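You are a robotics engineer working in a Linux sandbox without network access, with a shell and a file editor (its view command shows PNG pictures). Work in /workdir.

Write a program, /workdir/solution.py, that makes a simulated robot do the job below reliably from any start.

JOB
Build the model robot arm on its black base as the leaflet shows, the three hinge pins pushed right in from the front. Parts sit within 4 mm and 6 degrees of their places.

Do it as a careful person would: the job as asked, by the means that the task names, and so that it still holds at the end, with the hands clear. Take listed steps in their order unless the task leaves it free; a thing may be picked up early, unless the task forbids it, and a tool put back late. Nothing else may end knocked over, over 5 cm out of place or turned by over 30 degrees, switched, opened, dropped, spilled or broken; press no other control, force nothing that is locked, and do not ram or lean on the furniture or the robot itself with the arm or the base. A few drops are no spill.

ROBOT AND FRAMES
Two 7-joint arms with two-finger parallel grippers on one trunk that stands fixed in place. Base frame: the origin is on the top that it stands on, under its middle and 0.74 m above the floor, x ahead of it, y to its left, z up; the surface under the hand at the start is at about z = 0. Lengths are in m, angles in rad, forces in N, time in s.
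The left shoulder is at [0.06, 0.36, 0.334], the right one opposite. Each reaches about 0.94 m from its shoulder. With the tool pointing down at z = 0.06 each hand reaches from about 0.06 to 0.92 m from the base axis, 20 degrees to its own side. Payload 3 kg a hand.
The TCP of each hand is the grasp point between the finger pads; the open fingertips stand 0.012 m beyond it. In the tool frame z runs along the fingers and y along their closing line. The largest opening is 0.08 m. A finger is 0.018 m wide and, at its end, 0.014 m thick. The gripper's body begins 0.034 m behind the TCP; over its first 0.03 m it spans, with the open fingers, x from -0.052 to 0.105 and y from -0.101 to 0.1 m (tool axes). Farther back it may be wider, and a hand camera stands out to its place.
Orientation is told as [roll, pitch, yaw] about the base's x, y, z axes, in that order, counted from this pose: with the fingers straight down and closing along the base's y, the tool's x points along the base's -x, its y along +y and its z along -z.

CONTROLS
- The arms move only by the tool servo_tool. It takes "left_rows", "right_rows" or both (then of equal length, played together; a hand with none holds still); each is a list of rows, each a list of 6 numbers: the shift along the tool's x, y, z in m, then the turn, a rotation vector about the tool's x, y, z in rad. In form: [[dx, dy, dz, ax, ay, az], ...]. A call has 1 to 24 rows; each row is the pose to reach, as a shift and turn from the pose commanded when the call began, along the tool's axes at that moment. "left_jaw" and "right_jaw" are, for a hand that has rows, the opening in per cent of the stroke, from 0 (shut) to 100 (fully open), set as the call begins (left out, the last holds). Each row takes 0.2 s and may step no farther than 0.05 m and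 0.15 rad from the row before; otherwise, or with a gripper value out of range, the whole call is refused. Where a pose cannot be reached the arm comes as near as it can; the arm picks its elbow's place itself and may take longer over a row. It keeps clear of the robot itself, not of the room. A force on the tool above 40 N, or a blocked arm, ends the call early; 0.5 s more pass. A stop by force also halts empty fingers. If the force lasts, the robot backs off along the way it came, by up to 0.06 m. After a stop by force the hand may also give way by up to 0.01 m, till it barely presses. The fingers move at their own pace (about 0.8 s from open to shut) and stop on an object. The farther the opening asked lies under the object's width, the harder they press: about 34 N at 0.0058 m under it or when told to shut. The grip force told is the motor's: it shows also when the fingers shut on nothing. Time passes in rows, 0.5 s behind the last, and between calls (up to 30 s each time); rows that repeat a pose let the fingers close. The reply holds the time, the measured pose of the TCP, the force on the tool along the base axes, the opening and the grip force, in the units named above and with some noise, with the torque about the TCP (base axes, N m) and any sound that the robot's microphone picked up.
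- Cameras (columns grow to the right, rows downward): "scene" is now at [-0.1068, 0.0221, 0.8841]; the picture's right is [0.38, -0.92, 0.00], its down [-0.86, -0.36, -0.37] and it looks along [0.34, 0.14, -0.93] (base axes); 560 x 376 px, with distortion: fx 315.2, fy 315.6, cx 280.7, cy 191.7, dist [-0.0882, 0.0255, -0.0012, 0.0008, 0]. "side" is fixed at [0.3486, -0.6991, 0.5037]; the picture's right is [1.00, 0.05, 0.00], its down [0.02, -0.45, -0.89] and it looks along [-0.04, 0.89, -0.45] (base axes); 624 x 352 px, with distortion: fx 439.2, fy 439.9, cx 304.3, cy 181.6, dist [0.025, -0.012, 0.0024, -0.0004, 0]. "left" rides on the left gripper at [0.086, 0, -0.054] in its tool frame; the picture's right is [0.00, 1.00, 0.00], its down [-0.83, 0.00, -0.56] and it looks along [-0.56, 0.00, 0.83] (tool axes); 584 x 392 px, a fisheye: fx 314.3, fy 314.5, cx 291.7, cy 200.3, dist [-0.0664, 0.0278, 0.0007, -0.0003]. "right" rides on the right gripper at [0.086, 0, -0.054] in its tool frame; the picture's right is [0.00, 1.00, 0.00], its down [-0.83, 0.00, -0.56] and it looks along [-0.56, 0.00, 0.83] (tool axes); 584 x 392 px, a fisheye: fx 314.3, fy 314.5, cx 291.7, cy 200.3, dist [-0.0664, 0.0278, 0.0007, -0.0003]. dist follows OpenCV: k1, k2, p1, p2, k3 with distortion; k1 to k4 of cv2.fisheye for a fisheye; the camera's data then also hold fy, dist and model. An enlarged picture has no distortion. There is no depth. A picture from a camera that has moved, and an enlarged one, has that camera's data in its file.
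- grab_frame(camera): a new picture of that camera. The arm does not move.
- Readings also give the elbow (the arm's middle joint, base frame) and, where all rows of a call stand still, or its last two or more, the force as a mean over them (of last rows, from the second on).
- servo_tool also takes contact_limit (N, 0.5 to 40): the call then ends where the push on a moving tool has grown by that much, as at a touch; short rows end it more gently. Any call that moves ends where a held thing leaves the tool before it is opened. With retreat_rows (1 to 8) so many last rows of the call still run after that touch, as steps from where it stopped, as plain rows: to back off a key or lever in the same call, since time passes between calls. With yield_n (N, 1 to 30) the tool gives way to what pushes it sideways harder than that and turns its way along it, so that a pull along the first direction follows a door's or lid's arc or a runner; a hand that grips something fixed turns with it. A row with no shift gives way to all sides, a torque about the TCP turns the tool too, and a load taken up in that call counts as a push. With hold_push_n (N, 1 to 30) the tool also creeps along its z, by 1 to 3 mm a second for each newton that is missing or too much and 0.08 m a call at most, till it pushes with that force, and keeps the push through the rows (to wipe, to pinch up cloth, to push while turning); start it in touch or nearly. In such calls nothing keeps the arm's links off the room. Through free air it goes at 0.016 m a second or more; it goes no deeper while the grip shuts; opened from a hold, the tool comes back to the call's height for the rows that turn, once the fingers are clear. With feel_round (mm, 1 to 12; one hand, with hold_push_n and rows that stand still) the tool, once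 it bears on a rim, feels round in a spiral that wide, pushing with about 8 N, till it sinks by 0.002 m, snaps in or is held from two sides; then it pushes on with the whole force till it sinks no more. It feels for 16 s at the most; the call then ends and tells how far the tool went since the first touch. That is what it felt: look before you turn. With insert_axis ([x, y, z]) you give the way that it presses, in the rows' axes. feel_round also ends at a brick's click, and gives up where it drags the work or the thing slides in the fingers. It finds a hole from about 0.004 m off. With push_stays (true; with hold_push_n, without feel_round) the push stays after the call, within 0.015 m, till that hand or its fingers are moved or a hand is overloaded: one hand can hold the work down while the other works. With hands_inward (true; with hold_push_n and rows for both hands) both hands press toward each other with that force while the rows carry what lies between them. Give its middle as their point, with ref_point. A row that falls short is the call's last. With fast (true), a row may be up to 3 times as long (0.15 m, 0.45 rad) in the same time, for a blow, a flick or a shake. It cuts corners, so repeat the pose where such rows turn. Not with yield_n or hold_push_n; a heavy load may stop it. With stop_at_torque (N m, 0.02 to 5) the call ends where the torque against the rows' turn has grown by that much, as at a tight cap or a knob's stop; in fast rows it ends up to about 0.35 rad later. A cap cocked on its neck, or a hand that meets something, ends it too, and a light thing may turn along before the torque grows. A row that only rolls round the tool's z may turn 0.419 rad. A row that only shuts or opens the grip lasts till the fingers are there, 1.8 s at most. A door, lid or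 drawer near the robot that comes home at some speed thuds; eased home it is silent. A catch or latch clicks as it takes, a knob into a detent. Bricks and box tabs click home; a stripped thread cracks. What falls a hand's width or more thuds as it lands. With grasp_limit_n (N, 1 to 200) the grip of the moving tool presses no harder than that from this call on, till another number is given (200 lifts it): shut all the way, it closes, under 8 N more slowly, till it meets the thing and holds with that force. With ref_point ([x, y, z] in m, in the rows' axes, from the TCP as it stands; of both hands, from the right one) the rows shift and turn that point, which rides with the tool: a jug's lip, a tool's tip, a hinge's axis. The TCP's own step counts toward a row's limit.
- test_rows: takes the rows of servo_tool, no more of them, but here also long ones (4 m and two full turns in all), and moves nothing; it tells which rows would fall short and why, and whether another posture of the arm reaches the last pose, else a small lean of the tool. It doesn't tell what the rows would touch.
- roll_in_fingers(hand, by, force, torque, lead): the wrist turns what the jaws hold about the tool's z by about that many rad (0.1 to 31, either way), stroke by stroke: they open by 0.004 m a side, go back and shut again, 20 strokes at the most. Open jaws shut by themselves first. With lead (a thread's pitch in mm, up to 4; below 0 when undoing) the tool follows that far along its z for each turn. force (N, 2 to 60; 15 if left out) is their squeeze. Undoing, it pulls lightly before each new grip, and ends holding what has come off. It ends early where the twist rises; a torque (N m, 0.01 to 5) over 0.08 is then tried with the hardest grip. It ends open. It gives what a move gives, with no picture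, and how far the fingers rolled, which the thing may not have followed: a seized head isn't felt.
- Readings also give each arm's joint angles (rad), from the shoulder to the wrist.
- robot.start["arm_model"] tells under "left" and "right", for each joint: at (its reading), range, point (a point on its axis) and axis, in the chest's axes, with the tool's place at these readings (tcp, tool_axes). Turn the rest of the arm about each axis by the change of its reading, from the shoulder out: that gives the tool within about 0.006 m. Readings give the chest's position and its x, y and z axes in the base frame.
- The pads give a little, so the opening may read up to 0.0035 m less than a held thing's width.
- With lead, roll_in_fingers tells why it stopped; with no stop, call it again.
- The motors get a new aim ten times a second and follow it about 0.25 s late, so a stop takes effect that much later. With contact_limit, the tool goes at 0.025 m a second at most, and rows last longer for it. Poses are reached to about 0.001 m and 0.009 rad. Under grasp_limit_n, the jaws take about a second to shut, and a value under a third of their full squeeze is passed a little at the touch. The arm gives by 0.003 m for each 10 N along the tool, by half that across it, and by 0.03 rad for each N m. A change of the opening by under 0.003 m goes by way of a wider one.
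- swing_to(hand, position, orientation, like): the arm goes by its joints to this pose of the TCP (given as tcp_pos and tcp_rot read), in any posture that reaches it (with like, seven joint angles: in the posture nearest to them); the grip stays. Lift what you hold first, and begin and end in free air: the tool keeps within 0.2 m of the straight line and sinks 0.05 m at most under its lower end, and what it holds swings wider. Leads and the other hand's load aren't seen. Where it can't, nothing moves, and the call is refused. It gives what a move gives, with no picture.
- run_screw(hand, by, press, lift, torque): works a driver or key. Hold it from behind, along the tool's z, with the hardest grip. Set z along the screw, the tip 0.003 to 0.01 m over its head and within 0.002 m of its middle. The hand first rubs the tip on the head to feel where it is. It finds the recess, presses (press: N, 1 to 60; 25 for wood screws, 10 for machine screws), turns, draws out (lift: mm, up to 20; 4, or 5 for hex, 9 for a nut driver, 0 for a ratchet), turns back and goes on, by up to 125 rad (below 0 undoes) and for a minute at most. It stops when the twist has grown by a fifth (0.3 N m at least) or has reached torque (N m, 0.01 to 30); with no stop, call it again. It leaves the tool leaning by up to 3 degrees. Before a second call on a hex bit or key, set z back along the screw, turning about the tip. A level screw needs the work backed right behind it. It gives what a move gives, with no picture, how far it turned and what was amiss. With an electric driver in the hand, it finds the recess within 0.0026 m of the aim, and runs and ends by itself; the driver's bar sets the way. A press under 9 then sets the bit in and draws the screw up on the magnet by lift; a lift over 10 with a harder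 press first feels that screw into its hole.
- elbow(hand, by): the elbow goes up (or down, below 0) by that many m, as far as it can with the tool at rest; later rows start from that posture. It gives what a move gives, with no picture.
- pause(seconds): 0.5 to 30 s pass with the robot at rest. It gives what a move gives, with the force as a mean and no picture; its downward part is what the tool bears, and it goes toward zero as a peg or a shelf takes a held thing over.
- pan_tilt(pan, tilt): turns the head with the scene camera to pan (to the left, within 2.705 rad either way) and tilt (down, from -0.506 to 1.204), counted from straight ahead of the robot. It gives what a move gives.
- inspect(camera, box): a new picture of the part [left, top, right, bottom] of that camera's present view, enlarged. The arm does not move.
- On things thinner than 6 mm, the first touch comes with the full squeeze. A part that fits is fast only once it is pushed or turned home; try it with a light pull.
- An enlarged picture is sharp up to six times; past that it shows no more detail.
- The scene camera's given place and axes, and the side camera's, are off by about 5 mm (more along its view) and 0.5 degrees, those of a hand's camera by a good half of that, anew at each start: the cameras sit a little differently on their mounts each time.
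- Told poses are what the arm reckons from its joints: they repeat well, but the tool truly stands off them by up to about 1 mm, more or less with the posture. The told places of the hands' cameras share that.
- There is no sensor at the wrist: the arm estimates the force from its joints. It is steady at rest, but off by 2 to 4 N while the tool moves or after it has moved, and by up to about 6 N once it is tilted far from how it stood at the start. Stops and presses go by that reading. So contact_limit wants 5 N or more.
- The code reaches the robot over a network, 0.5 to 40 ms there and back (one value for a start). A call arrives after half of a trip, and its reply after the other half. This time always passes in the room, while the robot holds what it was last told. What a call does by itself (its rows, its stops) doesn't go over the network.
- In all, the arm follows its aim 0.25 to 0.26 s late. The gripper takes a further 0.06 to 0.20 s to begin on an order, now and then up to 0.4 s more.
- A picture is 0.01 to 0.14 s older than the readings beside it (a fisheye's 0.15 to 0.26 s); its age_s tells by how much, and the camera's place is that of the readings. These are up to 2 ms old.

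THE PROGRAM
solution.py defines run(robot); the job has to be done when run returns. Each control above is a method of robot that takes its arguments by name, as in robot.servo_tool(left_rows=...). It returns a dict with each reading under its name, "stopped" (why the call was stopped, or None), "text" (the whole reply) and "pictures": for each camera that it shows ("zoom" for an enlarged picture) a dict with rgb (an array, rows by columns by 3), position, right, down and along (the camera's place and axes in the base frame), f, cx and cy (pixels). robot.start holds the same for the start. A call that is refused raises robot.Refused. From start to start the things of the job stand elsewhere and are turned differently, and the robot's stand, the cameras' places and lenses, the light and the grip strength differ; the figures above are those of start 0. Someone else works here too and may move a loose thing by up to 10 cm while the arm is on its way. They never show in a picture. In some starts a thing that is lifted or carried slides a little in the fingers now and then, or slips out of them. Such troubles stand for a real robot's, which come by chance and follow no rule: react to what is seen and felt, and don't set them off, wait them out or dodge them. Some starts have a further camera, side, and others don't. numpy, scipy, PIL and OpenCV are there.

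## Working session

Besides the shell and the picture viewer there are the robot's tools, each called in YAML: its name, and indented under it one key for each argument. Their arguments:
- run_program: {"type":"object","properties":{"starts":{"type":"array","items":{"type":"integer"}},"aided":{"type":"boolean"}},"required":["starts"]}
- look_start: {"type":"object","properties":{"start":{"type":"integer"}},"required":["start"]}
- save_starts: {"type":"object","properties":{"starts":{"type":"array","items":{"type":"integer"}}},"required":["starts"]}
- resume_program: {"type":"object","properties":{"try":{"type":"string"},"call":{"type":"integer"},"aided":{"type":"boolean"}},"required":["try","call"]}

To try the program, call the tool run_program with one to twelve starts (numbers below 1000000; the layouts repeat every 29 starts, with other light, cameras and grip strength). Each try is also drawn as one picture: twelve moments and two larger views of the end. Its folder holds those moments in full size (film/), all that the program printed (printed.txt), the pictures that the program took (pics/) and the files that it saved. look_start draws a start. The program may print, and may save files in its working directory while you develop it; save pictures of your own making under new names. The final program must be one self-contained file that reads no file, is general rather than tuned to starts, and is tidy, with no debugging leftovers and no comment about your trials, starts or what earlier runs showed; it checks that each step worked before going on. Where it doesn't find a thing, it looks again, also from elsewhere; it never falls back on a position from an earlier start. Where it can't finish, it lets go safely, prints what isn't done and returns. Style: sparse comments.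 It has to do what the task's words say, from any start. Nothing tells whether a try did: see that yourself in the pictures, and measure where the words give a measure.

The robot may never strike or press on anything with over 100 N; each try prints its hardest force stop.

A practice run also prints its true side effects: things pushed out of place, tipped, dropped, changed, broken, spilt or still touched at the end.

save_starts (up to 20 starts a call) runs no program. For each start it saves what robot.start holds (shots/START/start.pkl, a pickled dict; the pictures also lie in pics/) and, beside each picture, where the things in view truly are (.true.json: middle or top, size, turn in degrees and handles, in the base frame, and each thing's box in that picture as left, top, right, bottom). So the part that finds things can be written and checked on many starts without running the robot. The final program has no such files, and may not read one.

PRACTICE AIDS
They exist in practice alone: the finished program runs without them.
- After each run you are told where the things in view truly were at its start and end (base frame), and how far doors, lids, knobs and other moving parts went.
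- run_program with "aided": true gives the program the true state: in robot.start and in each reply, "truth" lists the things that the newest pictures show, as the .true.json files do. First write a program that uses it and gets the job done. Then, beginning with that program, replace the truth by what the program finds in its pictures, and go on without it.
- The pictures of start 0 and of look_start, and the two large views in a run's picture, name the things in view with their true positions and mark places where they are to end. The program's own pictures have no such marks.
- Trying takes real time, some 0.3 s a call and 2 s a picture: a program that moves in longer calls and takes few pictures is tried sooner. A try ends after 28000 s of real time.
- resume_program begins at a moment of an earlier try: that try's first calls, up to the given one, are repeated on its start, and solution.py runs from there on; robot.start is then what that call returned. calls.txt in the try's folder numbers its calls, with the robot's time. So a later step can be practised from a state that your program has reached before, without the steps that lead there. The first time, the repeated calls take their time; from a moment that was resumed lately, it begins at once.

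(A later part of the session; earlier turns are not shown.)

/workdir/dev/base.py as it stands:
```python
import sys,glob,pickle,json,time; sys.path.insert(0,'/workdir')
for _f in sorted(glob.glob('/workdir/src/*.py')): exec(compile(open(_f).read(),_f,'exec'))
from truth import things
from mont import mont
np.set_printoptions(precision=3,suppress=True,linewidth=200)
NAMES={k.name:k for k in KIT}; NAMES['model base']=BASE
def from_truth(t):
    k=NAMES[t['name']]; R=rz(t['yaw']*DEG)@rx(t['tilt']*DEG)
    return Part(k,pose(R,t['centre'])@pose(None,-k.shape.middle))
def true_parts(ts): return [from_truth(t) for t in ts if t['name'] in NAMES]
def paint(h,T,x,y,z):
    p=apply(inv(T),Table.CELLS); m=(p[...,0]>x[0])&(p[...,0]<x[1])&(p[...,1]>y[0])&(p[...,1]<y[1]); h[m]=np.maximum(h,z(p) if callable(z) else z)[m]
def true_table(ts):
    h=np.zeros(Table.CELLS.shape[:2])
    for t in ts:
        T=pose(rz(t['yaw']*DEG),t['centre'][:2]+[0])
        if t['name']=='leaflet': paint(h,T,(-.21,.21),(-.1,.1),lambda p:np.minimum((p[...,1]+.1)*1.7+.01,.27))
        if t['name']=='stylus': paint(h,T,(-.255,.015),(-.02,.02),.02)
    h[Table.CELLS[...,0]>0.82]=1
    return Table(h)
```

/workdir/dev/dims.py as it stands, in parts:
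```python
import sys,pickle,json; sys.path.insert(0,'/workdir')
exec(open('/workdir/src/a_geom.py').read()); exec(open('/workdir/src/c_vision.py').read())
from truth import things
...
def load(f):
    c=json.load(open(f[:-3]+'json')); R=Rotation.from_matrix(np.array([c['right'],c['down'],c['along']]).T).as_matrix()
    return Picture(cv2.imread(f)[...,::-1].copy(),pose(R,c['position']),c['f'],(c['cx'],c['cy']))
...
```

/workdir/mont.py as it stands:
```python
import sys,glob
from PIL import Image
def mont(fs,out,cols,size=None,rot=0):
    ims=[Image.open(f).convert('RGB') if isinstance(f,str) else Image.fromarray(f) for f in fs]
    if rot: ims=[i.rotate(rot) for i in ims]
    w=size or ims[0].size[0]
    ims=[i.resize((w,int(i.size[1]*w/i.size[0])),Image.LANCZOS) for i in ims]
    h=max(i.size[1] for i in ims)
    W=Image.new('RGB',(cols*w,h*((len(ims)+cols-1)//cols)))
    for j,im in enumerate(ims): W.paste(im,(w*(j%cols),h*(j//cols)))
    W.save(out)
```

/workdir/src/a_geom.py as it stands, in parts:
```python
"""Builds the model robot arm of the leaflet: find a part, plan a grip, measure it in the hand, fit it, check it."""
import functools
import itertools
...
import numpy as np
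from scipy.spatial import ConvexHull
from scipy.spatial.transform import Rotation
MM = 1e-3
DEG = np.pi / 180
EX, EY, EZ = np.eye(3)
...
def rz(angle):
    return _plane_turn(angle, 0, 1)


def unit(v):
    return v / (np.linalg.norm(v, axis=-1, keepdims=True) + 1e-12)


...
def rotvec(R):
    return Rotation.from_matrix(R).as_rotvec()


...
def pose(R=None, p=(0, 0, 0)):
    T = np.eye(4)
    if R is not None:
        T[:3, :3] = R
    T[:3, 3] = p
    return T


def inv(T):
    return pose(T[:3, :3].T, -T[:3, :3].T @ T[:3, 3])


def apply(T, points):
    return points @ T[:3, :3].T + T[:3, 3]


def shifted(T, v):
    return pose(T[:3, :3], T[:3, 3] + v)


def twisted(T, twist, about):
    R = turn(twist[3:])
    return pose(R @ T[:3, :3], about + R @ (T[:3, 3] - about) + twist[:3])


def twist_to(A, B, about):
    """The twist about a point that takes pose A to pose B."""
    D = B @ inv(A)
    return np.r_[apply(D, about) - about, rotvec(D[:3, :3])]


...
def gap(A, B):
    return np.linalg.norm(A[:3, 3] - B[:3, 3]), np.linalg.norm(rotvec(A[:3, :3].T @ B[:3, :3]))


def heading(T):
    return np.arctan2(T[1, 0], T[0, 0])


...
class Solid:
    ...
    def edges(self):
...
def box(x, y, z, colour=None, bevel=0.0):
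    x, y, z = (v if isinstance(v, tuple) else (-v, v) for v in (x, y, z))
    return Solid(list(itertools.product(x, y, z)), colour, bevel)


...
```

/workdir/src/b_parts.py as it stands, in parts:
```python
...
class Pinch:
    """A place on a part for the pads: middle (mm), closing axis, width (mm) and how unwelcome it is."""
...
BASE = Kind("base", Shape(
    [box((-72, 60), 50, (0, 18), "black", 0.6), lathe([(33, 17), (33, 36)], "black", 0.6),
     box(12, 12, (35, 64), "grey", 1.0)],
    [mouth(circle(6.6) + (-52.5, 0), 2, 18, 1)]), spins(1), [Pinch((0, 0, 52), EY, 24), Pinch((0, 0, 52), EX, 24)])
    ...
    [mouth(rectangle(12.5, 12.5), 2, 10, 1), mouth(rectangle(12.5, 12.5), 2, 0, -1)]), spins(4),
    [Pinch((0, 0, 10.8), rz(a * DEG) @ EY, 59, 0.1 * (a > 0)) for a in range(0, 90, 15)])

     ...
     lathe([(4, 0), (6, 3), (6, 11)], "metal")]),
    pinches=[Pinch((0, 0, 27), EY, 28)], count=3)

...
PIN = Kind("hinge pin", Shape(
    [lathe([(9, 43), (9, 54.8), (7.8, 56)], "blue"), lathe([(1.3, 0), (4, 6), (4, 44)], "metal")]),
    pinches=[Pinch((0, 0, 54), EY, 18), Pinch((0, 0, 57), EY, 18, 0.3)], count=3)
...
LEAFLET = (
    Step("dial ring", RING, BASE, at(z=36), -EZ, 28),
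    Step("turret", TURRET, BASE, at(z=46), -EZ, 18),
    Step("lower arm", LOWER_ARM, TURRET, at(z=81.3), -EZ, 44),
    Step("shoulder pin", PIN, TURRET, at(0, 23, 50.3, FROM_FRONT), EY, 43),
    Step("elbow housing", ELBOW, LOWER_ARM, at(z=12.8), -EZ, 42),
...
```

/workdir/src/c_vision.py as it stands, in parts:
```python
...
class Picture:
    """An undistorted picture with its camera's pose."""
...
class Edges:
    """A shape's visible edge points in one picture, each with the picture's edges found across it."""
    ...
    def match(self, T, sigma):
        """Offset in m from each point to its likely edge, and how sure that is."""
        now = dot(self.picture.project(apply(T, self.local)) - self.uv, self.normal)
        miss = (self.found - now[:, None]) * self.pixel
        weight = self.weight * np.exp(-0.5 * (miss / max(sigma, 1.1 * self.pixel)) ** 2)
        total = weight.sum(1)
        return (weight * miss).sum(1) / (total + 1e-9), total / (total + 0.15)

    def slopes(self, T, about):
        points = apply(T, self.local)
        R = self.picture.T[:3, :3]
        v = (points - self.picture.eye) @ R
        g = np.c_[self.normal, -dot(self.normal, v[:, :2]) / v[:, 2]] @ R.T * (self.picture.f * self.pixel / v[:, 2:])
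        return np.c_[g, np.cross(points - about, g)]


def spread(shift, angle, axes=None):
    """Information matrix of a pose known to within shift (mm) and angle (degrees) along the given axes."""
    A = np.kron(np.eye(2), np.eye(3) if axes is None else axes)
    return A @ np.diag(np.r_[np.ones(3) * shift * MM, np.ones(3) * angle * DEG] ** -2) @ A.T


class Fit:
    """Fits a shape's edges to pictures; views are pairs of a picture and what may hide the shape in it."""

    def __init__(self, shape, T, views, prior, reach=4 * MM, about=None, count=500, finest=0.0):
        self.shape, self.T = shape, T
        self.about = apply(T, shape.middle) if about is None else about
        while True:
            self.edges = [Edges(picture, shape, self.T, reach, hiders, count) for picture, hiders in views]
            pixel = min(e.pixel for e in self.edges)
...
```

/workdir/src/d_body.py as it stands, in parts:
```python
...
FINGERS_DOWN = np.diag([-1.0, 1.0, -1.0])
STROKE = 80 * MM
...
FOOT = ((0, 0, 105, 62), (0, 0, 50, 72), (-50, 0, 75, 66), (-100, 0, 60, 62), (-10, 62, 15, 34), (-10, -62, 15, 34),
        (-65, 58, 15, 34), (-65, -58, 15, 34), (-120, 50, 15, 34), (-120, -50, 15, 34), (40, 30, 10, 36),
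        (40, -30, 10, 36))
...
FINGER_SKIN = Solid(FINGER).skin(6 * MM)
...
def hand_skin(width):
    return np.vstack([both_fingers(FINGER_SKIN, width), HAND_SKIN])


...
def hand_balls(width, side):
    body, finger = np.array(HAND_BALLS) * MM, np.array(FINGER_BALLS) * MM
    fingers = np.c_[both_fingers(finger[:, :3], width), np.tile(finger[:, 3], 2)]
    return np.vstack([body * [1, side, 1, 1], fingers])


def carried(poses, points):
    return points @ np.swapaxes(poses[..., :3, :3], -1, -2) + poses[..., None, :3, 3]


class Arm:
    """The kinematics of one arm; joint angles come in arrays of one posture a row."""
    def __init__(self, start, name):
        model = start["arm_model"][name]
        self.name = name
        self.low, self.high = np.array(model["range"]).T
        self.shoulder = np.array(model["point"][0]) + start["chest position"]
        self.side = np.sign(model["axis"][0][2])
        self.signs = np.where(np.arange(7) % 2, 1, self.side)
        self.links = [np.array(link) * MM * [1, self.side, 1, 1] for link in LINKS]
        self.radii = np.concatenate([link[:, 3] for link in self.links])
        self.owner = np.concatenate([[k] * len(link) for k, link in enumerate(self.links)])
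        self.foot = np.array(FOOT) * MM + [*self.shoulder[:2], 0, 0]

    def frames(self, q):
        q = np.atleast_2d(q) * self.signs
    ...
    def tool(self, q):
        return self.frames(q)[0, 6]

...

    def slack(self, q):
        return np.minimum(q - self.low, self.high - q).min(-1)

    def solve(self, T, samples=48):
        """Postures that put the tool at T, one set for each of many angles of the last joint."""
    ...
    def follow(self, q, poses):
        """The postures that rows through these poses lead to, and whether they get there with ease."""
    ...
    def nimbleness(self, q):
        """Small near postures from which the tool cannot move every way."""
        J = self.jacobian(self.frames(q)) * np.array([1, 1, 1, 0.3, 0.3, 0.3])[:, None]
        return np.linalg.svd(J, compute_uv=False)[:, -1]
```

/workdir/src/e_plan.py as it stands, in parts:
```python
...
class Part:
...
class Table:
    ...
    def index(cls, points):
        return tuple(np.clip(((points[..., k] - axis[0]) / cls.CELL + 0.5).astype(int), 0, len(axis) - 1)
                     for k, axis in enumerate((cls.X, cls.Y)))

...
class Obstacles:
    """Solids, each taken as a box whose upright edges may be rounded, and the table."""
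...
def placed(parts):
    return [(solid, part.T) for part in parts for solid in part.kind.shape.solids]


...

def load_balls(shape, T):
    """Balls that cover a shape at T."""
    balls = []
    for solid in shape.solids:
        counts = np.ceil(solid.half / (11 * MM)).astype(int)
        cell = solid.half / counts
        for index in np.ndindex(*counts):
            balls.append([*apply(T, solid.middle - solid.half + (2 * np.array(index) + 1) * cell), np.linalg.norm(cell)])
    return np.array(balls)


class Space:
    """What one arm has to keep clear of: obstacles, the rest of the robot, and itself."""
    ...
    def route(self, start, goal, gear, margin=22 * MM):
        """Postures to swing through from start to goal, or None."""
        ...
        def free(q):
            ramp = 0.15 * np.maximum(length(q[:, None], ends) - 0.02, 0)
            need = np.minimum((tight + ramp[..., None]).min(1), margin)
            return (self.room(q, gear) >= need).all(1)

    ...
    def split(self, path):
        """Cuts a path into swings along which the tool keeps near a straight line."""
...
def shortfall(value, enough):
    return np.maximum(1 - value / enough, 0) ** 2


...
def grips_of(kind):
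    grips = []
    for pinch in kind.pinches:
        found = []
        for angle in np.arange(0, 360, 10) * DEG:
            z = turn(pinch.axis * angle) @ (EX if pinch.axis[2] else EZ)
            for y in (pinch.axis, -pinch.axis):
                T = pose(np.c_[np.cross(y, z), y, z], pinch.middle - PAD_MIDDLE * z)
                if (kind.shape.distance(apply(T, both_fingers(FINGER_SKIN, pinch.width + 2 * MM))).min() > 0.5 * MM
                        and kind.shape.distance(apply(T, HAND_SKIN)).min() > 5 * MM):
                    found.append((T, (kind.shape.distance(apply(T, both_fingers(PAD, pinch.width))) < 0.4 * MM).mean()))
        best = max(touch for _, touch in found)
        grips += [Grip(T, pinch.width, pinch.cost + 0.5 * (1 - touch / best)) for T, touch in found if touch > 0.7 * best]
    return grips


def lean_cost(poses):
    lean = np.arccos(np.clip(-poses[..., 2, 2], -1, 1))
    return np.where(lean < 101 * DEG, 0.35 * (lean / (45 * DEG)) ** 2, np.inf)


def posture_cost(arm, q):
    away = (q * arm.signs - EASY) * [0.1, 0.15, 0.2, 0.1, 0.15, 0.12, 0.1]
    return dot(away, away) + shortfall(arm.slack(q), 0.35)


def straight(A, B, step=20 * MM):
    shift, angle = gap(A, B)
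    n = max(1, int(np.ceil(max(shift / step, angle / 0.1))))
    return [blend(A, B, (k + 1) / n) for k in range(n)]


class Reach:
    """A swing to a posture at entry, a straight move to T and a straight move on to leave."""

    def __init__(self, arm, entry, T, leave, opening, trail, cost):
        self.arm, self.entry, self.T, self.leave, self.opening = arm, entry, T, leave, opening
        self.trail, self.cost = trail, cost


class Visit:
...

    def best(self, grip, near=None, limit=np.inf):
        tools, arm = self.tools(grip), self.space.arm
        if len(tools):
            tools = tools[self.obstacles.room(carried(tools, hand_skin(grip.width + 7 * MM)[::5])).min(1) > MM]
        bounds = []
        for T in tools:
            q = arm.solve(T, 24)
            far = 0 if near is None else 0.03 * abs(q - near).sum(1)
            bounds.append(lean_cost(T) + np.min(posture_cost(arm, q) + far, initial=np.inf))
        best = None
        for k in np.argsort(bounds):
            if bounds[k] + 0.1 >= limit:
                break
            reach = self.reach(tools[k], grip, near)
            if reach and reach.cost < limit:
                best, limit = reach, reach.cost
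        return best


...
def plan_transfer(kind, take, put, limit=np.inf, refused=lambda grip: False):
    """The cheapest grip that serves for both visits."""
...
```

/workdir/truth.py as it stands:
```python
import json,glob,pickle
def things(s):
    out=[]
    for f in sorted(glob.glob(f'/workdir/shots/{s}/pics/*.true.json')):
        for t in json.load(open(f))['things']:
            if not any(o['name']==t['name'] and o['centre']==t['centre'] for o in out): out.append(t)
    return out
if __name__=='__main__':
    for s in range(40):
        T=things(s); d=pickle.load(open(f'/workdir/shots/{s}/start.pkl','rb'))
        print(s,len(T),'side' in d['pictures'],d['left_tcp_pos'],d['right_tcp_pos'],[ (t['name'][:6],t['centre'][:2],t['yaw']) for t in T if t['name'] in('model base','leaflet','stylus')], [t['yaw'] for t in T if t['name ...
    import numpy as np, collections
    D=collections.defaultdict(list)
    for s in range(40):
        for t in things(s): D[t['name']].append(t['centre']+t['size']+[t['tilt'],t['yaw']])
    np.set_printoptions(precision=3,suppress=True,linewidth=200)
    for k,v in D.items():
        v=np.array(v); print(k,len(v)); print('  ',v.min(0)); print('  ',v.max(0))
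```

```bash
cd /workdir && python - <<'EOF'
s=open('src/c_vision.py').read()
i=s.index('class Fit:')
s=s[:i]+'''def lever(offset):
    """Turns a twist about one point into the same twist about a point that far away."""
    A = np.eye(6)
    A[:3, 3:] = np.cross(offset, np.eye(3))
    return A


class Guess:
    """A shape, where it is thought to be and how firmly; a fit moves T and fills in the rest."""

    def __init__(self, shape, T, prior, about=None):
        self.shape, self.T, self.start, self.prior = shape, T, T, prior
        self.about = apply(T, shape.middle) if about is None else about
        self.edges, self.info, self.tolerance = [], np.zeros((6, 6)), MM

    @property
    def seen(self):
        return sum(len(e.local) for e in self.edges)

    def score(self, choose=lambda e: e.rim > -2):
        """The share of the chosen edge points that lie on an edge of a picture."""
        sure = np.concatenate([e.match(self.T, self.tolerance)[1][choose(e)] for e in self.edges])
        return float(np.minimum(sure / 0.6, 1).mean()) if len(sure) > 5 else 0.0


class View:
    """A picture, what may hide things in it, and how firmly its camera's pose is known."""

    def __init__(self, picture, hiders=(), prior=spread(0.001, 0.0001)):
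        self.picture, self.hiders, self.prior = copy.copy(picture), list(hiders), prior
        self.start, self.about = picture.T, picture.eye


def fit(guesses, views, reach=4 * MM, count=500, finest=0.0):
    """Moves shapes and cameras together till the shapes' edges lie on the pictures' edges."""
    while True:
        for guess in guesses:
            others = [(g.shape, g.T) for g in guesses if g is not guess]
            guess.edges = [Edges(v.picture, guess.shape, guess.T, reach, v.hiders + others, count) for v in views]
        pixel = min(e.pixel for guess in guesses for e in guess.edges)
        for sigma in np.geomspace(reach / 2, reach / 5, 5):
            fit_step(guesses, views, sigma)
        if reach <= max(4.5 * pixel, finest):
            break
        reach /= 2.2
    for guess in guesses:
        guess.tolerance = max(0.3 * MM, 1.1 * pixel, finest / 3)
    return guesses[0]


def fit_step(guesses, views, sigma):
    n = len(guesses)
    info = block_diag(*[x.prior for x in guesses + views])
    pull = -info @ np.concatenate([twist_to(g.start, g.T, g.about) for g in guesses]
                                  + [twist_to(v.start, v.picture.T, v.about) for v in views])
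    for i, guess in enumerate(guesses):
        guess.info = np.zeros((6, 6))
        for k, (view, e) in enumerate(zip(views, guess.edges)):
            miss, sure = e.match(guess.T, sigma)
            J = e.slopes(guess.T, guess.about)
            # neighbouring points err alike, so many of them count for little more than a few
            weight = sure * 25 / max(len(miss), 100) / max(0.15 * MM, 0.6 * e.pixel, 0.3 * sigma) ** 2
            guess.info += (J * weight[:, None]).T @ J
            J = np.c_[J, -J @ lever(guess.about - view.about)]
            both = np.r_[6 * i:6 * i + 6, 6 * (n + k):6 * (n + k) + 6]
            info[np.ix_(both, both)] += (J * weight[:, None]).T @ J
            pull[both] += J.T @ (weight * miss)
    moves = np.linalg.solve(info, pull).reshape(-1, 6)
    for guess, move in zip(guesses, moves):
        guess.T = twisted(guess.T, move, guess.about)
    for view, move in zip(views, moves[n:]):
        view.picture.T = twisted(view.picture.T, move, view.about)
'''
open('src/c_vision.py','w').write(s)
s=open('src/a_geom.py').read()
s=s.replace('import functools','import copy\nimport functools').replace('from scipy.spatial import ConvexHull','from scipy.linalg import block_diag\nfrom scipy.spatial import ConvexHull')
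open('src/a_geom.py','w').write(s)

s=open('src/b_parts.py').read()
s=s.replace("[Pinch((0, 0, 10.8), rz(a * DEG) @ EY, 59, 0.1 * (a > 0)) for a in range(0, 90, 15)]","[Pinch((0, 0, z), rz(a * DEG) @ EY, 59, cost + 0.1 * (a > 0))\n     for z, cost in ((11, 0.0), (13.5, 0.5)) for a in range(0, 90, 15)]")
s=s.replace("[Pinch((0, 0, 27), EY, 28)]","[Pinch((0, 0, 27), EY, 28), Pinch((0, 0, 34), EY, 28, 0.2)]")
open('src/b_parts.py','w').write(s)

s=open('src/e_plan.py').read()
s=s.replace("for angle in np.arange(0, 360, 10) * DEG:","for angle in np.arange(0, 360, 5 if kind.round else 10) * DEG:")
i=s.index('class Reach:'); j=s.index('    def best(self')
s=s[:i]+'''def through(poses, step):
    return [poses[0]] + [T for A, B in zip(poses, poses[1:]) for T in straight(A, B, step)]


class Reach:
    """A swing to the first posture of the trail, then straight moves through the poses before T, T and those after."""

    def __init__(self, arm, before, T, after, opening, trail, cost):
        self.arm, self.before, self.T, self.after, self.opening = arm, before, T, after, opening
        self.trail, self.cost = trail, cost


class Visit:
    """Finds ways for a hand to take a part at a pose, or to put it there; outward is the shift that frees the part."""

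    def __init__(self, space, kind, T, outward, taking):
        self.space, self.obstacles, self.outward, self.taking = space, space.obstacles, outward, taking
        self.poses = T @ kind.turns
        self.itself = Obstacles(None, placed([Part(kind, T)]))
        self.load = load_balls(kind.shape, T)

    def tools(self, grip):
        tools = self.poses @ grip.T
        return tools[np.isfinite(lean_cost(tools))]

    def hand_cost(self, poses, width, empty):
        """The cost of passing through these poses with the fingers that far apart."""
        skin = carried(np.array(through(poses, 13 * MM)), hand_skin(width))
        fingers, body = (room.min() for room in np.split(self.obstacles.room(skin), [2 * len(FINGER_SKIN)], axis=1))
        if fingers < 1.0 * MM or body < 4 * MM or (empty and self.itself.room(skin).min() < 1.5 * MM):
            return np.inf
        return 0.6 * shortfall(fingers, 6 * MM) + 2 * shortfall(body, 18 * MM)

    def loaded_path(self, T, grip):
        """The way from T out into free air with the part in the hand, and its cost."""
        free = shifted(T, self.outward)
        cost, best = self.hand_cost([T, free], grip.width, False), (np.inf, None)
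        balls = np.vstack([self.load + np.r_[self.outward, 0], moved_balls(free, hand_balls(grip.width, 1))])
        for k, way in enumerate((unit(self.outward), -T[:3, 2], EZ) if cost < np.inf else ()):
            shifts = np.linspace(0, 40 * MM, 3)[:, None, None] * way
            room = self.obstacles.room(balls[:, :3] + shifts, balls[:, 3])
            if (room[1:] > np.minimum(room[0] - MM, 10 * MM)).all():
                total = cost + 0.05 * k + 0.6 * shortfall(room[-1].min(), 25 * MM)
                best = min(best, (total, [free, shifted(free, shifts[-1, 0])]), key=lambda b: b[0])
        return best

    def empty_path(self, T, grip):
        """The way from T out into free air with open fingers, their opening, and its cost."""
        best = (np.inf, None, None)
        for k, way in enumerate((-T[:3, 2], unit(self.outward), EZ)):
            for spare, extra in ((9, 0), (6, 0.1), (3.5, 0.35)):
                if extra + 0.15 * k < best[0]:
                    opening, away = min(grip.width + 2 * spare * MM, STROKE), shifted(T, 75 * MM * way)
                    total = self.hand_cost([T, away], opening, True) + extra + 0.15 * k
                    best = min(best, (total, [away], opening), key=lambda b: b[0])
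        return best

    def reach(self, T, grip, near, q=None):
        first, loaded = self.loaded_path(T, grip)
        second, empty, opening = self.empty_path(T, grip) if loaded else (np.inf, None, None)
        if not empty:
            return None
        before, after = (empty, loaded) if self.taking else (loaded[::-1], empty)
        arm, gear = self.space.arm, hand_balls(opening, self.space.arm.side)
        if q is None:
            q = arm.solve(before[0])
            q = q[self.space.room(q, gear, True).min(1) > 3 * MM] if len(q) else q
        if not len(q):
            return None
        trail, ok = arm.follow(q, through(before + [T] + after, 30 * MM))
        if not ok.any():
            return None
        flat = trail[ok].reshape(-1, 7)
        room = self.space.room(flat, gear, True).min(1)
        costs = (posture_cost(arm, flat) + 1.5 * shortfall(room, 30 * MM) + 2 * shortfall(arm.nimbleness(flat), 0.09)
                 + np.where(room > 0, 0, np.inf)).reshape(ok.sum(), -1).max(1)
        costs += 0 if near is None else 0.03 * abs(trail[ok, 0] - near).sum(1)
        cost = costs.min() + max(first, second) + 0.3 * min(first, second) + lean_cost(T)
        return Reach(arm, before, T, after, opening, trail[ok][costs.argmin()], cost) if cost < np.inf else None

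'''+s[j:]
s=s.replace('''def load_balls(shape, T):''','''def moved_balls(T, balls):
    return np.c_[apply(T, balls[:, :3]), balls[:, 3]]


def load_balls(shape, T):''')
s=s.replace('''            balls.append([*apply(T, solid.middle - solid.half + (2 * np.array(index) + 1) * cell), np.linalg.norm(cell)])
    return np.array(balls)''','''            balls.append([*(solid.middle - solid.half + (2 * np.array(index) + 1) * cell), 0.85 * np.linalg.norm(cell)])
    return moved_balls(T, np.array(balls))''')
s=s.replace("ramp = 0.15 * np.maximum","ramp = 0.1 * np.maximum")
open('src/e_plan.py','w').write(s)
s=open('src/d_body.py').read()
s=s.replace('''        self.foot = np.array(FOOT) * MM + [*self.shoulder[:2], 0, 0]
''','''        self.foot = np.array(FOOT) * MM + [*self.shoulder[:2], 0, 0]
        self.column = np.vstack([self.foot, [[*self.shoulder - h * EZ, 62 * MM] for h in (0, 0.055, 0.11, 0.17)]])
''')
s=s.replace('''    def slack(self, q):''','''    def filled(self, q, gear):
        """All balls of the arm and the gear on its tool, over the given postures."""
        frames = self.frames(q)
        points = np.concatenate([self.balls(frames), carried(frames[:, 6], gear[:, :3])], 1).reshape(-1, 3)
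        return np.vstack([np.c_[points, np.tile(np.r_[self.radii, gear[:, 3]], len(frames))], self.foot])

    def slack(self, q):''')
open('src/d_body.py','w').write(s)
EOF
cat > src/f_hand.py <<'EOF'


# ---------------------------------------------------------------- hands and cameras

MOUNT = pose(np.array([[0, 1, 0], [-0.8279, 0, -0.5609], [-0.5609, 0, 0.8279]]).T, (0.086, 0, -0.054))


class Mishap(Exception):
    """Something did not go as planned; the step starts again from what is there now."""


def camera_pose(data):
    R = Rotation.from_matrix(np.array([data["right"], data["down"], data["along"]]).T).as_matrix()
    return pose(R, data["position"])


class Camera:
    """told is the pose that the robot reports; told @ fix is where the camera really sits."""

    def __init__(self, robot, name):
        self.robot, self.name, self.lens = robot, name, robot.start["pictures"][name]
        self.size = np.array(self.lens["rgb"].shape[1::-1])
        self.told, self.fix = camera_pose(self.lens), np.eye(4)

    @property
    def eye(self):
        return (self.told @ self.fix)[:3, 3]

    def pixels(self, points):
        lens, v = self.lens, apply(inv(self.told @ self.fix), points)
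        side = np.hypot(v[:, 0], v[:, 1]) + 1e-9
        angle, k = np.arctan2(side, v[:, 2]), lens["dist"]
        if lens.get("model") == "fisheye":
            r = angle * np.polyval([*k[::-1], 1], angle ** 2)
        else:
            r = np.tan(np.minimum(angle, 1.0))
            r *= 1 + k[0] * r ** 2 + k[1] * r ** 4
        return lens["f"] * v[:, :2] * (r / side)[:, None] + (lens["cx"], lens["cy"])

    def shows(self, points):
        uv = self.pixels(points)
        return ((uv > 0) & (uv < self.size)).all(1)

    def zoom(self, points, border=8 * MM):
        """An enlarged picture of the place where the points are."""
        uv = self.pixels(points).clip(0, self.size)
        half = np.ptp(uv, axis=0) / 2 + border * self.lens["f"] / np.linalg.norm(points.mean(0) - self.eye)
        half = np.clip(half, self.size.min() / 12, self.size / 2 - 1)
        middle = np.clip((uv.min(0) + uv.max(0)) / 2, half + 0.5, self.size - half - 0.5)
        data = self.robot.inspect(camera=self.name, box=np.r_[middle - half, middle + half].tolist())["pictures"]["zoom"]
        self.told = camera_pose(data)
        return Picture(data["rgb"], self.told @ self.fix, data["f"], (data["cx"], data["cy"]))


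class Hand(Arm):
    def __init__(self, robot, name):
        super().__init__(robot.start, name)
        self.robot, self.camera = robot, Camera(robot, name)
        self.held = self.grip = None
        self.read(robot.start)

    def read(self, reply):
        name = self.name
        self.T = pose(Rotation.from_euler("xyz", reply[name + "_tcp_rot"]).as_matrix() @ FINGERS_DOWN,
                      reply[name + "_tcp_pos"])
        self.q, self.width = np.array(reply[name + "_joint angles"]), reply[name + "_grip_width"]
        self.force = np.array(reply.get(name + "_mean force", reply[name + "_contact_force"]))
        self.camera.told = self.T @ MOUNT
        if self.held:
            self.held.T = self.T @ inv(self.grip.T)
        return reply["stopped"]

    @property
    def gear(self):
        balls = hand_balls(self.width, self.side)
        return np.vstack([balls, load_balls(self.held.kind.shape, inv(self.grip.T))]) if self.held else balls

    def play(self, poses, opening=None, **options):
        """Moves through poses, one a row; returns why it was stopped, if it was."""
        origin = self.T
        if opening is not None:
            options[self.name + "_jaw"] = float(np.clip(100 * opening / STROKE, 0, 100))
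        for k in range(0, len(poses), 24):
            steps = inv(origin) @ np.array(poses[k:k + 24])
            options[self.name + "_rows"] = np.c_[steps[:, :3, 3], rotvec(steps[:, :3, :3])].tolist()
            stopped = self.read(self.robot.servo_tool(**options))
            note("play", self.name, len(steps), {a: b for a, b in options.items() if "rows" not in a}, "err", twist_to(poses[k:k + 24][-1], self.T, self.T[:3, 3]) * 1e3, "F", self.force, "w", self.width, stopped or "")  # dev
            if stopped:
                return stopped
            origin = poses[k:k + 24][-1]
        return None

    def move(self, *poses, step=20 * MM, **options):
        stopped = self.play(through([self.T, *poses], step)[1:] + [poses[-1]], **options)
        if stopped or gap(self.T, poses[-1])[0] > 8 * MM:
            raise Mishap(f"the {self.name} hand did not get through: {stopped}")

    def settle(self, T):
        """Moves to T and takes out what the arm falls short."""
        for _ in range(4):
            shift, angle = gap(self.T, T)
            if shift < 0.15 * MM and angle < 0.1 * DEG:
                break
            self.move(T, step=10 * MM)

    def jaws(self, opening):
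        return self.play([self.T], opening)

    def swing(self, q):
        T = self.tool(q)
        angles = Rotation.from_matrix(T[:3, :3] @ FINGERS_DOWN).as_euler("xyz")
        reply = self.robot.swing_to(hand=self.name, position=T[:3, 3].tolist(), orientation=angles.tolist(), like=q.tolist())
        stopped = self.read(reply)
        note("swing", self.name, "t", reply["time"], "dq", (self.q - q).round(2), "err", twist_to(T, self.T, self.T[:3, 3]) * 1e3, stopped or "")  # dev
        if stopped:
            raise Mishap(f"the {self.name} arm was stopped: {stopped}")
EOF
cat > dev/feas.py <<'EOF'
exec(open('/workdir/dev/base.py').read())
REST=box((-25,25),(-14,2),(9,41))
def run(s,yaw=None):
    d=pickle.load(open(f'/workdir/shots/{s}/start.pkl','rb')); ts=things(s)
    parts=true_parts(ts); table=true_table(ts); arms=[Arm(d,n) for n in('left','right')]
    fixed=[(REST,p.T) for p in parts if p.kind is PIN]
    done={BASE:[p for p in parts if p.kind is BASE][0]}; done[BASE].step=True
    line=f'{s:2d} y={done[BASE].T[1,3]:.2f} yaw={heading(done[BASE].T)/DEG:5.0f} '; t0=time.time()
    for st in LEAFLET:
        goal=done[st.host].T@st.place; best=None
        for part in [p for p in parts if p.kind is st.kind and not p.step]:
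            obs=Obstacles(table,placed([p for p in parts if p is not part])+fixed)
            for a,o in sorted((arms,arms[::-1]),key=lambda ao:np.linalg.norm(ao[0].shoulder-part.middle)):
                sp=Space(a,obs,o.column)
                tr=plan_transfer(st.kind,Visit(sp,st.kind,part.T,EZ*.04,True),Visit(sp,st.kind,goal,-done[st.host].T[:3,:3]@st.way*(st.depth+6*MM),False),best[0].cost if best else 8)
                if tr: best=tr,part,sp
        if best:
            tr,part,sp=best; gear=np.vstack([hand_balls(tr.grip.width,tr.arm.side),load_balls(st.kind.shape,inv(tr.grip.T))])
            r=sp.route(tr.take.trail[-1],tr.put.trail[0],gear)
            ln=lambda T:np.arccos(np.clip(-T[2,2],-1,1))/DEG
            line+=f'|{tr.arm.name[0]}{tr.cost:.1f} {ln(tr.take.T):.0f}/{ln(tr.put.T):.0f} {len(r) if r else "X"}'
        else: line+='|NONE'+st.title[:7]; part=[p for p in parts if p.kind is st.kind and not p.step][0]
        part.T=goal; part.step=st; done[st.kind]=part
    print(line,f'{time.time()-t0:.0f}s',flush=True)
if __name__=='__main__':
    for s in map(int,sys.argv[1:]): run(s)
EOF
export OMP_NUM_THREADS=1 OPENBLAS_NUM_THREADS=1; (timeout 550 python dev/feas.py 0 1 2 3 > /tmp/a.txt &  timeout 550 python dev/feas.py 4 5 6 7 >/tmp/b.txt; wait); cat /tmp/a.txt /tmp/b.txt
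```

```text
 0 y=0.17 yaw= -122 |r1.1 10/10 1|l1.8 30/30 3|r2.0 0/90 2|r2.6 15/47 3|l1.3 40/40 1|r3.8 15/33 5|NONEbase mo|r0.4 10/10 2|r0.4 0/0 2|l1.1 20/20 4|r0.5 0/0 X|r1.9 25/25 4|r0.6 0/0 2|r0.4 0/0 1 208s
 1 y=-0.01 yaw= -173 |r0.9 0/0 2|r0.2 0/0 1|r1.7 0/90 2|l2.0 25/50 3|r0.2 0/0 1|l3.2 20/36 4|NONEbase mo|r0.3 0/0 3|l0.5 15/15 1|r1.1 0/0 3|l0.9 20/20 3|l2.6 20/36 4|r0.5 5/5 3|r0.5 5/5 1 263s
 4 y=0.13 yaw=  -87 |r1.6 20/20 1|l0.4 20/20 1|r2.3 30/60 3|l2.9 15/33 2|r1.3 10/10 1|r2.0 25/38 2|NONEbase mo|r0.3 0/0 3|r0.5 10/10 3|l0.9 30/30 3|l0.3 20/20 1|l1.5 15/21 2|l0.6 5/5 2|r0.4 5/5 1 196s
 5 y=0.21 yaw=  -19 |l2.3 10/10 4|r1.4 10/10 3|l3.2 0/90 7|r2.9 15/47 2|r0.8 30/30 2|l3.0 20/36 1|NONEbase mo|r0.2 0/0 3|r0.2 0/0 3|NONEforearm|l1.5 10/10 2|l2.0 10/18 2|r0.6 0/0 3|r0.4 5/5 1 235s
```

```bash
cd /workdir && ls src dev
export OMP_NUM_THREADS=1 OPENBLAS_NUM_THREADS=1; timeout 500 python -m cProfile -s tottime dev/feas.py 4 | head -40 | cut -c1-220
```

```text
dev:
base.py
bundle.py
dims.py
feas.py
ov.py
why.py

src:
a_geom.py
b_parts.py
c_vision.py
d_body.py
e_plan.py
f_hand.py
 4 y=0.13 yaw=  -87 |r1.6 20/20 1|l0.4 20/20 1|r2.3 30/60 3|l2.9 15/33 2|r1.3 10/10 1|r2.0 25/38 2|NONEbase mo|r0.3 0/0 3|r0.5 10/10 3|l0.9 30/30 3|l0.3 20/20 1|l1.5 15/21 2|l0.6 5/5 2|r0.4 5/5 1 312s
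         94244248 function calls (94229240 primitive calls) in 313.709 seconds

   Ordered by: internal time

   ncalls  tottime  percall  cumtime  percall filename:lineno(function)
  2823424   65.925    0.000   65.925    0.000 {method 'reduce' of 'numpy.ufunc' objects}
   109488   45.289    0.000  151.405    0.001 e_plan.py:53(room)
    82011   20.120    0.000   42.421    0.001 e_plan.py:39(room)
    59140   14.148    0.000   23.845    0.000 e_plan.py:75(between_balls)
   419508   12.052    0.000   41.623    0.000 a_geom.py:53(rotvec)
   520648   11.169    0.000   11.169    0.000 {built-in method numpy._core._multiarray_umath.c_einsum}
   218976   10.799    0.000   10.799    0.000 {method 'nonzero' of 'numpy.ndarray' objects}
   419508    9.310    0.000   18.515    0.000 numeric.py:2373(isclose)
  1102722    8.052    0.000    8.949    0.000 a_geom.py:19(_plane_turn)
   128268    6.943    0.000   20.739    0.000 d_body.py:82(frames)
   290486    6.378    0.000    8.991    0.000 _index_tricks_impl.py:344(__getitem__)
    25585    4.909    0.000   14.504    0.001 d_body.py:110(solve)
   141932    4.595    0.000    4.904    0.000 d_body.py:62(carried)
     4655    3.941    0.001   51.561    0.011 d_body.py:138(follow)
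   120303    3.209    0.000    8.436    0.000 numeric.py:1556(cross)
    11828    2.953    0.000   41.529    0.004 e_plan.py:104(room)
   116415    2.923    0.000   11.484    0.000 d_body.py:134(jacobian)
  1678032    2.783    0.000    7.749    0.000 fromnumeric.py:89(_wrapreduction_any_all)
   252342    2.776    0.000   26.031    0.000 a_geom.py:95(blend)
   261193    2.756    0.000    3.112    0.000 shape_base.py:380(stack)
     4395    2.740    0.001    2.858    0.001 _linalg.py:1689(svd)
   850869    2.278    0.000    3.039    0.000 _twodim_base_impl.py:176(eye)
   342028    2.264    0.000    3.031    0.000 _methods.py:98(_clip)
   419508    2.242    0.000    4.168    0.000 _linalg.py:2380(det)
   246033    2.174    0.000    5.897    0.000 e_plan.py:36(<genexpr>)
   112020    2.163    0.000    3.617    0.000 _linalg.py:382(solve)
   722145    1.786    0.000    2.771    0.000 numeric.py:1420(normalize_axis_tuple)
   254286    1.695    0.000    1.695    0.000 a_geom.py:49(turn)
   293938    1.665    0.000    2.946    0.000 _linalg.py:2623(norm)
  2082286    1.357    0.000    1.357    0.000 {built-in method numpy.zeros}
   128751    1.354    0.000    1.857    0.000 _stride_tricks_impl.py:340(_broadcast_to)
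   361058    1.330    0.000    4.667    0.000 numeric.py:1482(moveaxis)
  5725410    1.244    0.000    1.245    0.000 {built-in method builtins.isinstance}
   839016    1.162    0.000    2.762    0.000 {method 'all' of 'numpy.generic' objects}
```

```bash
cd /workdir && cat src/e_plan.py | sed -n 165,330p
```

```text
        return None

    def split(self, path):
        """Cuts a path into swings along which the tool keeps near a straight line."""
        out = []
        for a, b in zip(path, path[1:]):
            p = self.arm.frames(np.linspace(a, b, 17))[:, 6, :3, 3]
            astray = np.linalg.norm(p - np.linspace(p[0], p[-1], 17), axis=1).max()
            if astray > 0.14 or p[:, 2].min() < min(p[0, 2], p[-1, 2]) - 0.03:
                out += self.split([a, (a + b) / 2, b])
            else:
                out.append(b)
        return out


# ---------------------------------------------------------------- grips and reaches

PAD_MIDDLE = 3.5 * MM
PAD = np.array([(x, 0, z) for x in np.linspace(-8, 8, 17) for z in np.linspace(-4, 11, 9)]) * MM
EASY = np.array([0, 0.1, 0, 2.0, 0, 1.05, -0.785])


def shortfall(value, enough):
    return np.maximum(1 - value / enough, 0) ** 2


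class Grip:
    """The tool's pose in a part's frame."""

    def __init__(self, T, width, cost=0.0):
        self.T, self.width, self.cost = T, width, cost


@functools.cache
def grips_of(kind):
    grips = []
    for pinch in kind.pinches:
        found = []
        for angle in np.arange(0, 360, 5 if kind.round else 10) * DEG:
            z = turn(pinch.axis * angle) @ (EX if pinch.axis[2] else EZ)
            for y in (pinch.axis, -pinch.axis):
                T = pose(np.c_[np.cross(y, z), y, z], pinch.middle - PAD_MIDDLE * z)
                if (kind.shape.distance(apply(T, both_fingers(FINGER_SKIN, pinch.width + 2 * MM))).min() > 0.5 * MM
                        and kind.shape.distance(apply(T, HAND_SKIN)).min() > 5 * MM):
                    found.append((T, (kind.shape.distance(apply(T, both_fingers(PAD, pinch.width))) < 0.4 * MM).mean()))
        best = max(touch for _, touch in found)
        grips += [Grip(T, pinch.width, pinch.cost + 0.5 * (1 - touch / best)) for T, touch in found if touch > 0.7 * best]
    return grips


def lean_cost(poses):
    lean = np.arccos(np.clip(-poses[..., 2, 2], -1, 1))
    return np.where(lean < 101 * DEG, 0.35 * (lean / (45 * DEG)) ** 2, np.inf)


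def posture_cost(arm, q):
    away = (q * arm.signs - EASY) * [0.1, 0.15, 0.2, 0.1, 0.15, 0.12, 0.1]
    return dot(away, away) + shortfall(arm.slack(q), 0.35)


def straight(A, B, step=20 * MM):
    shift, angle = gap(A, B)
    n = max(1, int(np.ceil(max(shift / step, angle / 0.1))))
    return [blend(A, B, (k + 1) / n) for k in range(n)]


def through(poses, step):
    return [poses[0]] + [T for A, B in zip(poses, poses[1:]) for T in straight(A, B, step)]


class Reach:
    """A swing to the first posture of the trail, then straight moves through the poses before T, T and those after."""

    def __init__(self, arm, before, T, after, opening, trail, cost):
        self.arm, self.before, self.T, self.after, self.opening = arm, before, T, after, opening
        self.trail, self.cost = trail, cost


class Visit:
    """Finds ways for a hand to take a part at a pose, or to put it there; outward is the shift that frees the part."""

    def __init__(self, space, kind, T, outward, taking):
        self.space, self.obstacles, self.outward, self.taking = space, space.obstacles, outward, taking
        self.poses = T @ kind.turns
        self.itself = Obstacles(None, placed([Part(kind, T)]))
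        self.load = load_balls(kind.shape, T)

    def tools(self, grip):
        tools = self.poses @ grip.T
        return tools[np.isfinite(lean_cost(tools))]

    def hand_cost(self, poses, width, empty):
        """The cost of passing through these poses with the fingers that far apart."""
        skin = carried(np.array(through(poses, 13 * MM)), hand_skin(width))
        fingers, body = (room.min() for room in np.split(self.obstacles.room(skin), [2 * len(FINGER_SKIN)], axis=1))
        if fingers < 1.0 * MM or body < 4 * MM or (empty and self.itself.room(skin).min() < 1.5 * MM):
            return np.inf
        return 0.6 * shortfall(fingers, 6 * MM) + 2 * shortfall(body, 18 * MM)

    def loaded_path(self, T, grip):
        """The way from T out into free air with the part in the hand, and its cost."""
        free = shifted(T, self.outward)
        cost, best = self.hand_cost([T, free], grip.width, False), (np.inf, None)
        balls = np.vstack([self.load + np.r_[self.outward, 0], moved_balls(free, hand_balls(grip.width, 1))])
        for k, way in enumerate((unit(self.outward), -T[:3, 2], EZ) if cost < np.inf else ()):
            shifts = np.linspace(0, 40 * MM, 3)[:, None, None] * way
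            room = self.obstacles.room(balls[:, :3] + shifts, balls[:, 3])
            if (room[1:] > np.minimum(room[0] - MM, 10 * MM)).all():
                total = cost + 0.05 * k + 0.6 * shortfall(room[-1].min(), 25 * MM)
                best = min(best, (total, [free, shifted(free, shifts[-1, 0])]), key=lambda b: b[0])
        return best

    def empty_path(self, T, grip):
        """The way from T out into free air with open fingers, their opening, and its cost."""
        best = (np.inf, None, None)
        for k, way in enumerate((-T[:3, 2], unit(self.outward), EZ)):
            for spare, extra in ((9, 0), (6, 0.1), (3.5, 0.35)):
                if extra + 0.15 * k < best[0]:
                    opening, away = min(grip.width + 2 * spare * MM, STROKE), shifted(T, 75 * MM * way)
                    total = self.hand_cost([T, away], opening, True) + extra + 0.15 * k
                    best = min(best, (total, [away], opening), key=lambda b: b[0])
        return best

    def reach(self, T, grip, near, q=None):
        first, loaded = self.loaded_path(T, grip)
        second, empty, opening = self.empty_path(T, grip) if loaded else (np.inf, None, None)
        if not empty:
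            return None
        before, after = (empty, loaded) if self.taking else (loaded[::-1], empty)
        arm, gear = self.space.arm, hand_balls(opening, self.space.arm.side)
        if q is None:
            q = arm.solve(before[0])
            q = q[self.space.room(q, gear, True).min(1) > 3 * MM] if len(q) else q
        if not len(q):
            return None
        trail, ok = arm.follow(q, through(before + [T] + after, 30 * MM))
        if not ok.any():
            return None
        flat = trail[ok].reshape(-1, 7)
        room = self.space.room(flat, gear, True).min(1)
        costs = (posture_cost(arm, flat) + 1.5 * shortfall(room, 30 * MM) + 2 * shortfall(arm.nimbleness(flat), 0.09)
                 + np.where(room > 0, 0, np.inf)).reshape(ok.sum(), -1).max(1)
        costs += 0 if near is None else 0.03 * abs(trail[ok, 0] - near).sum(1)
        cost = costs.min() + max(first, second) + 0.3 * min(first, second) + lean_cost(T)
        return Reach(arm, before, T, after, opening, trail[ok][costs.argmin()], cost) if cost < np.inf else None

    def best(self, grip, near=None, limit=np.inf):
        tools, arm = self.tools(grip), self.space.arm
        if len(tools):
            tools = tools[self.obstacles.room(carried(tools, hand_skin(grip.width + 7 * MM)[::5])).min(1) > MM]
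        bounds = []
        for T in tools:
            q = arm.solve(T, 24)
            far = 0 if near is None else 0.03 * abs(q - near).sum(1)
            bounds.append(lean_cost(T) + np.min(posture_cost(arm, q) + far, initial=np.inf))
        best = None
        for k in np.argsort(bounds):
            if bounds[k] + 0.1 >= limit:
                break
            reach = self.reach(tools[k], grip, near)
            if reach and reach.cost < limit:
                best, limit = reach, reach.cost
        return best


class Transfer:
```

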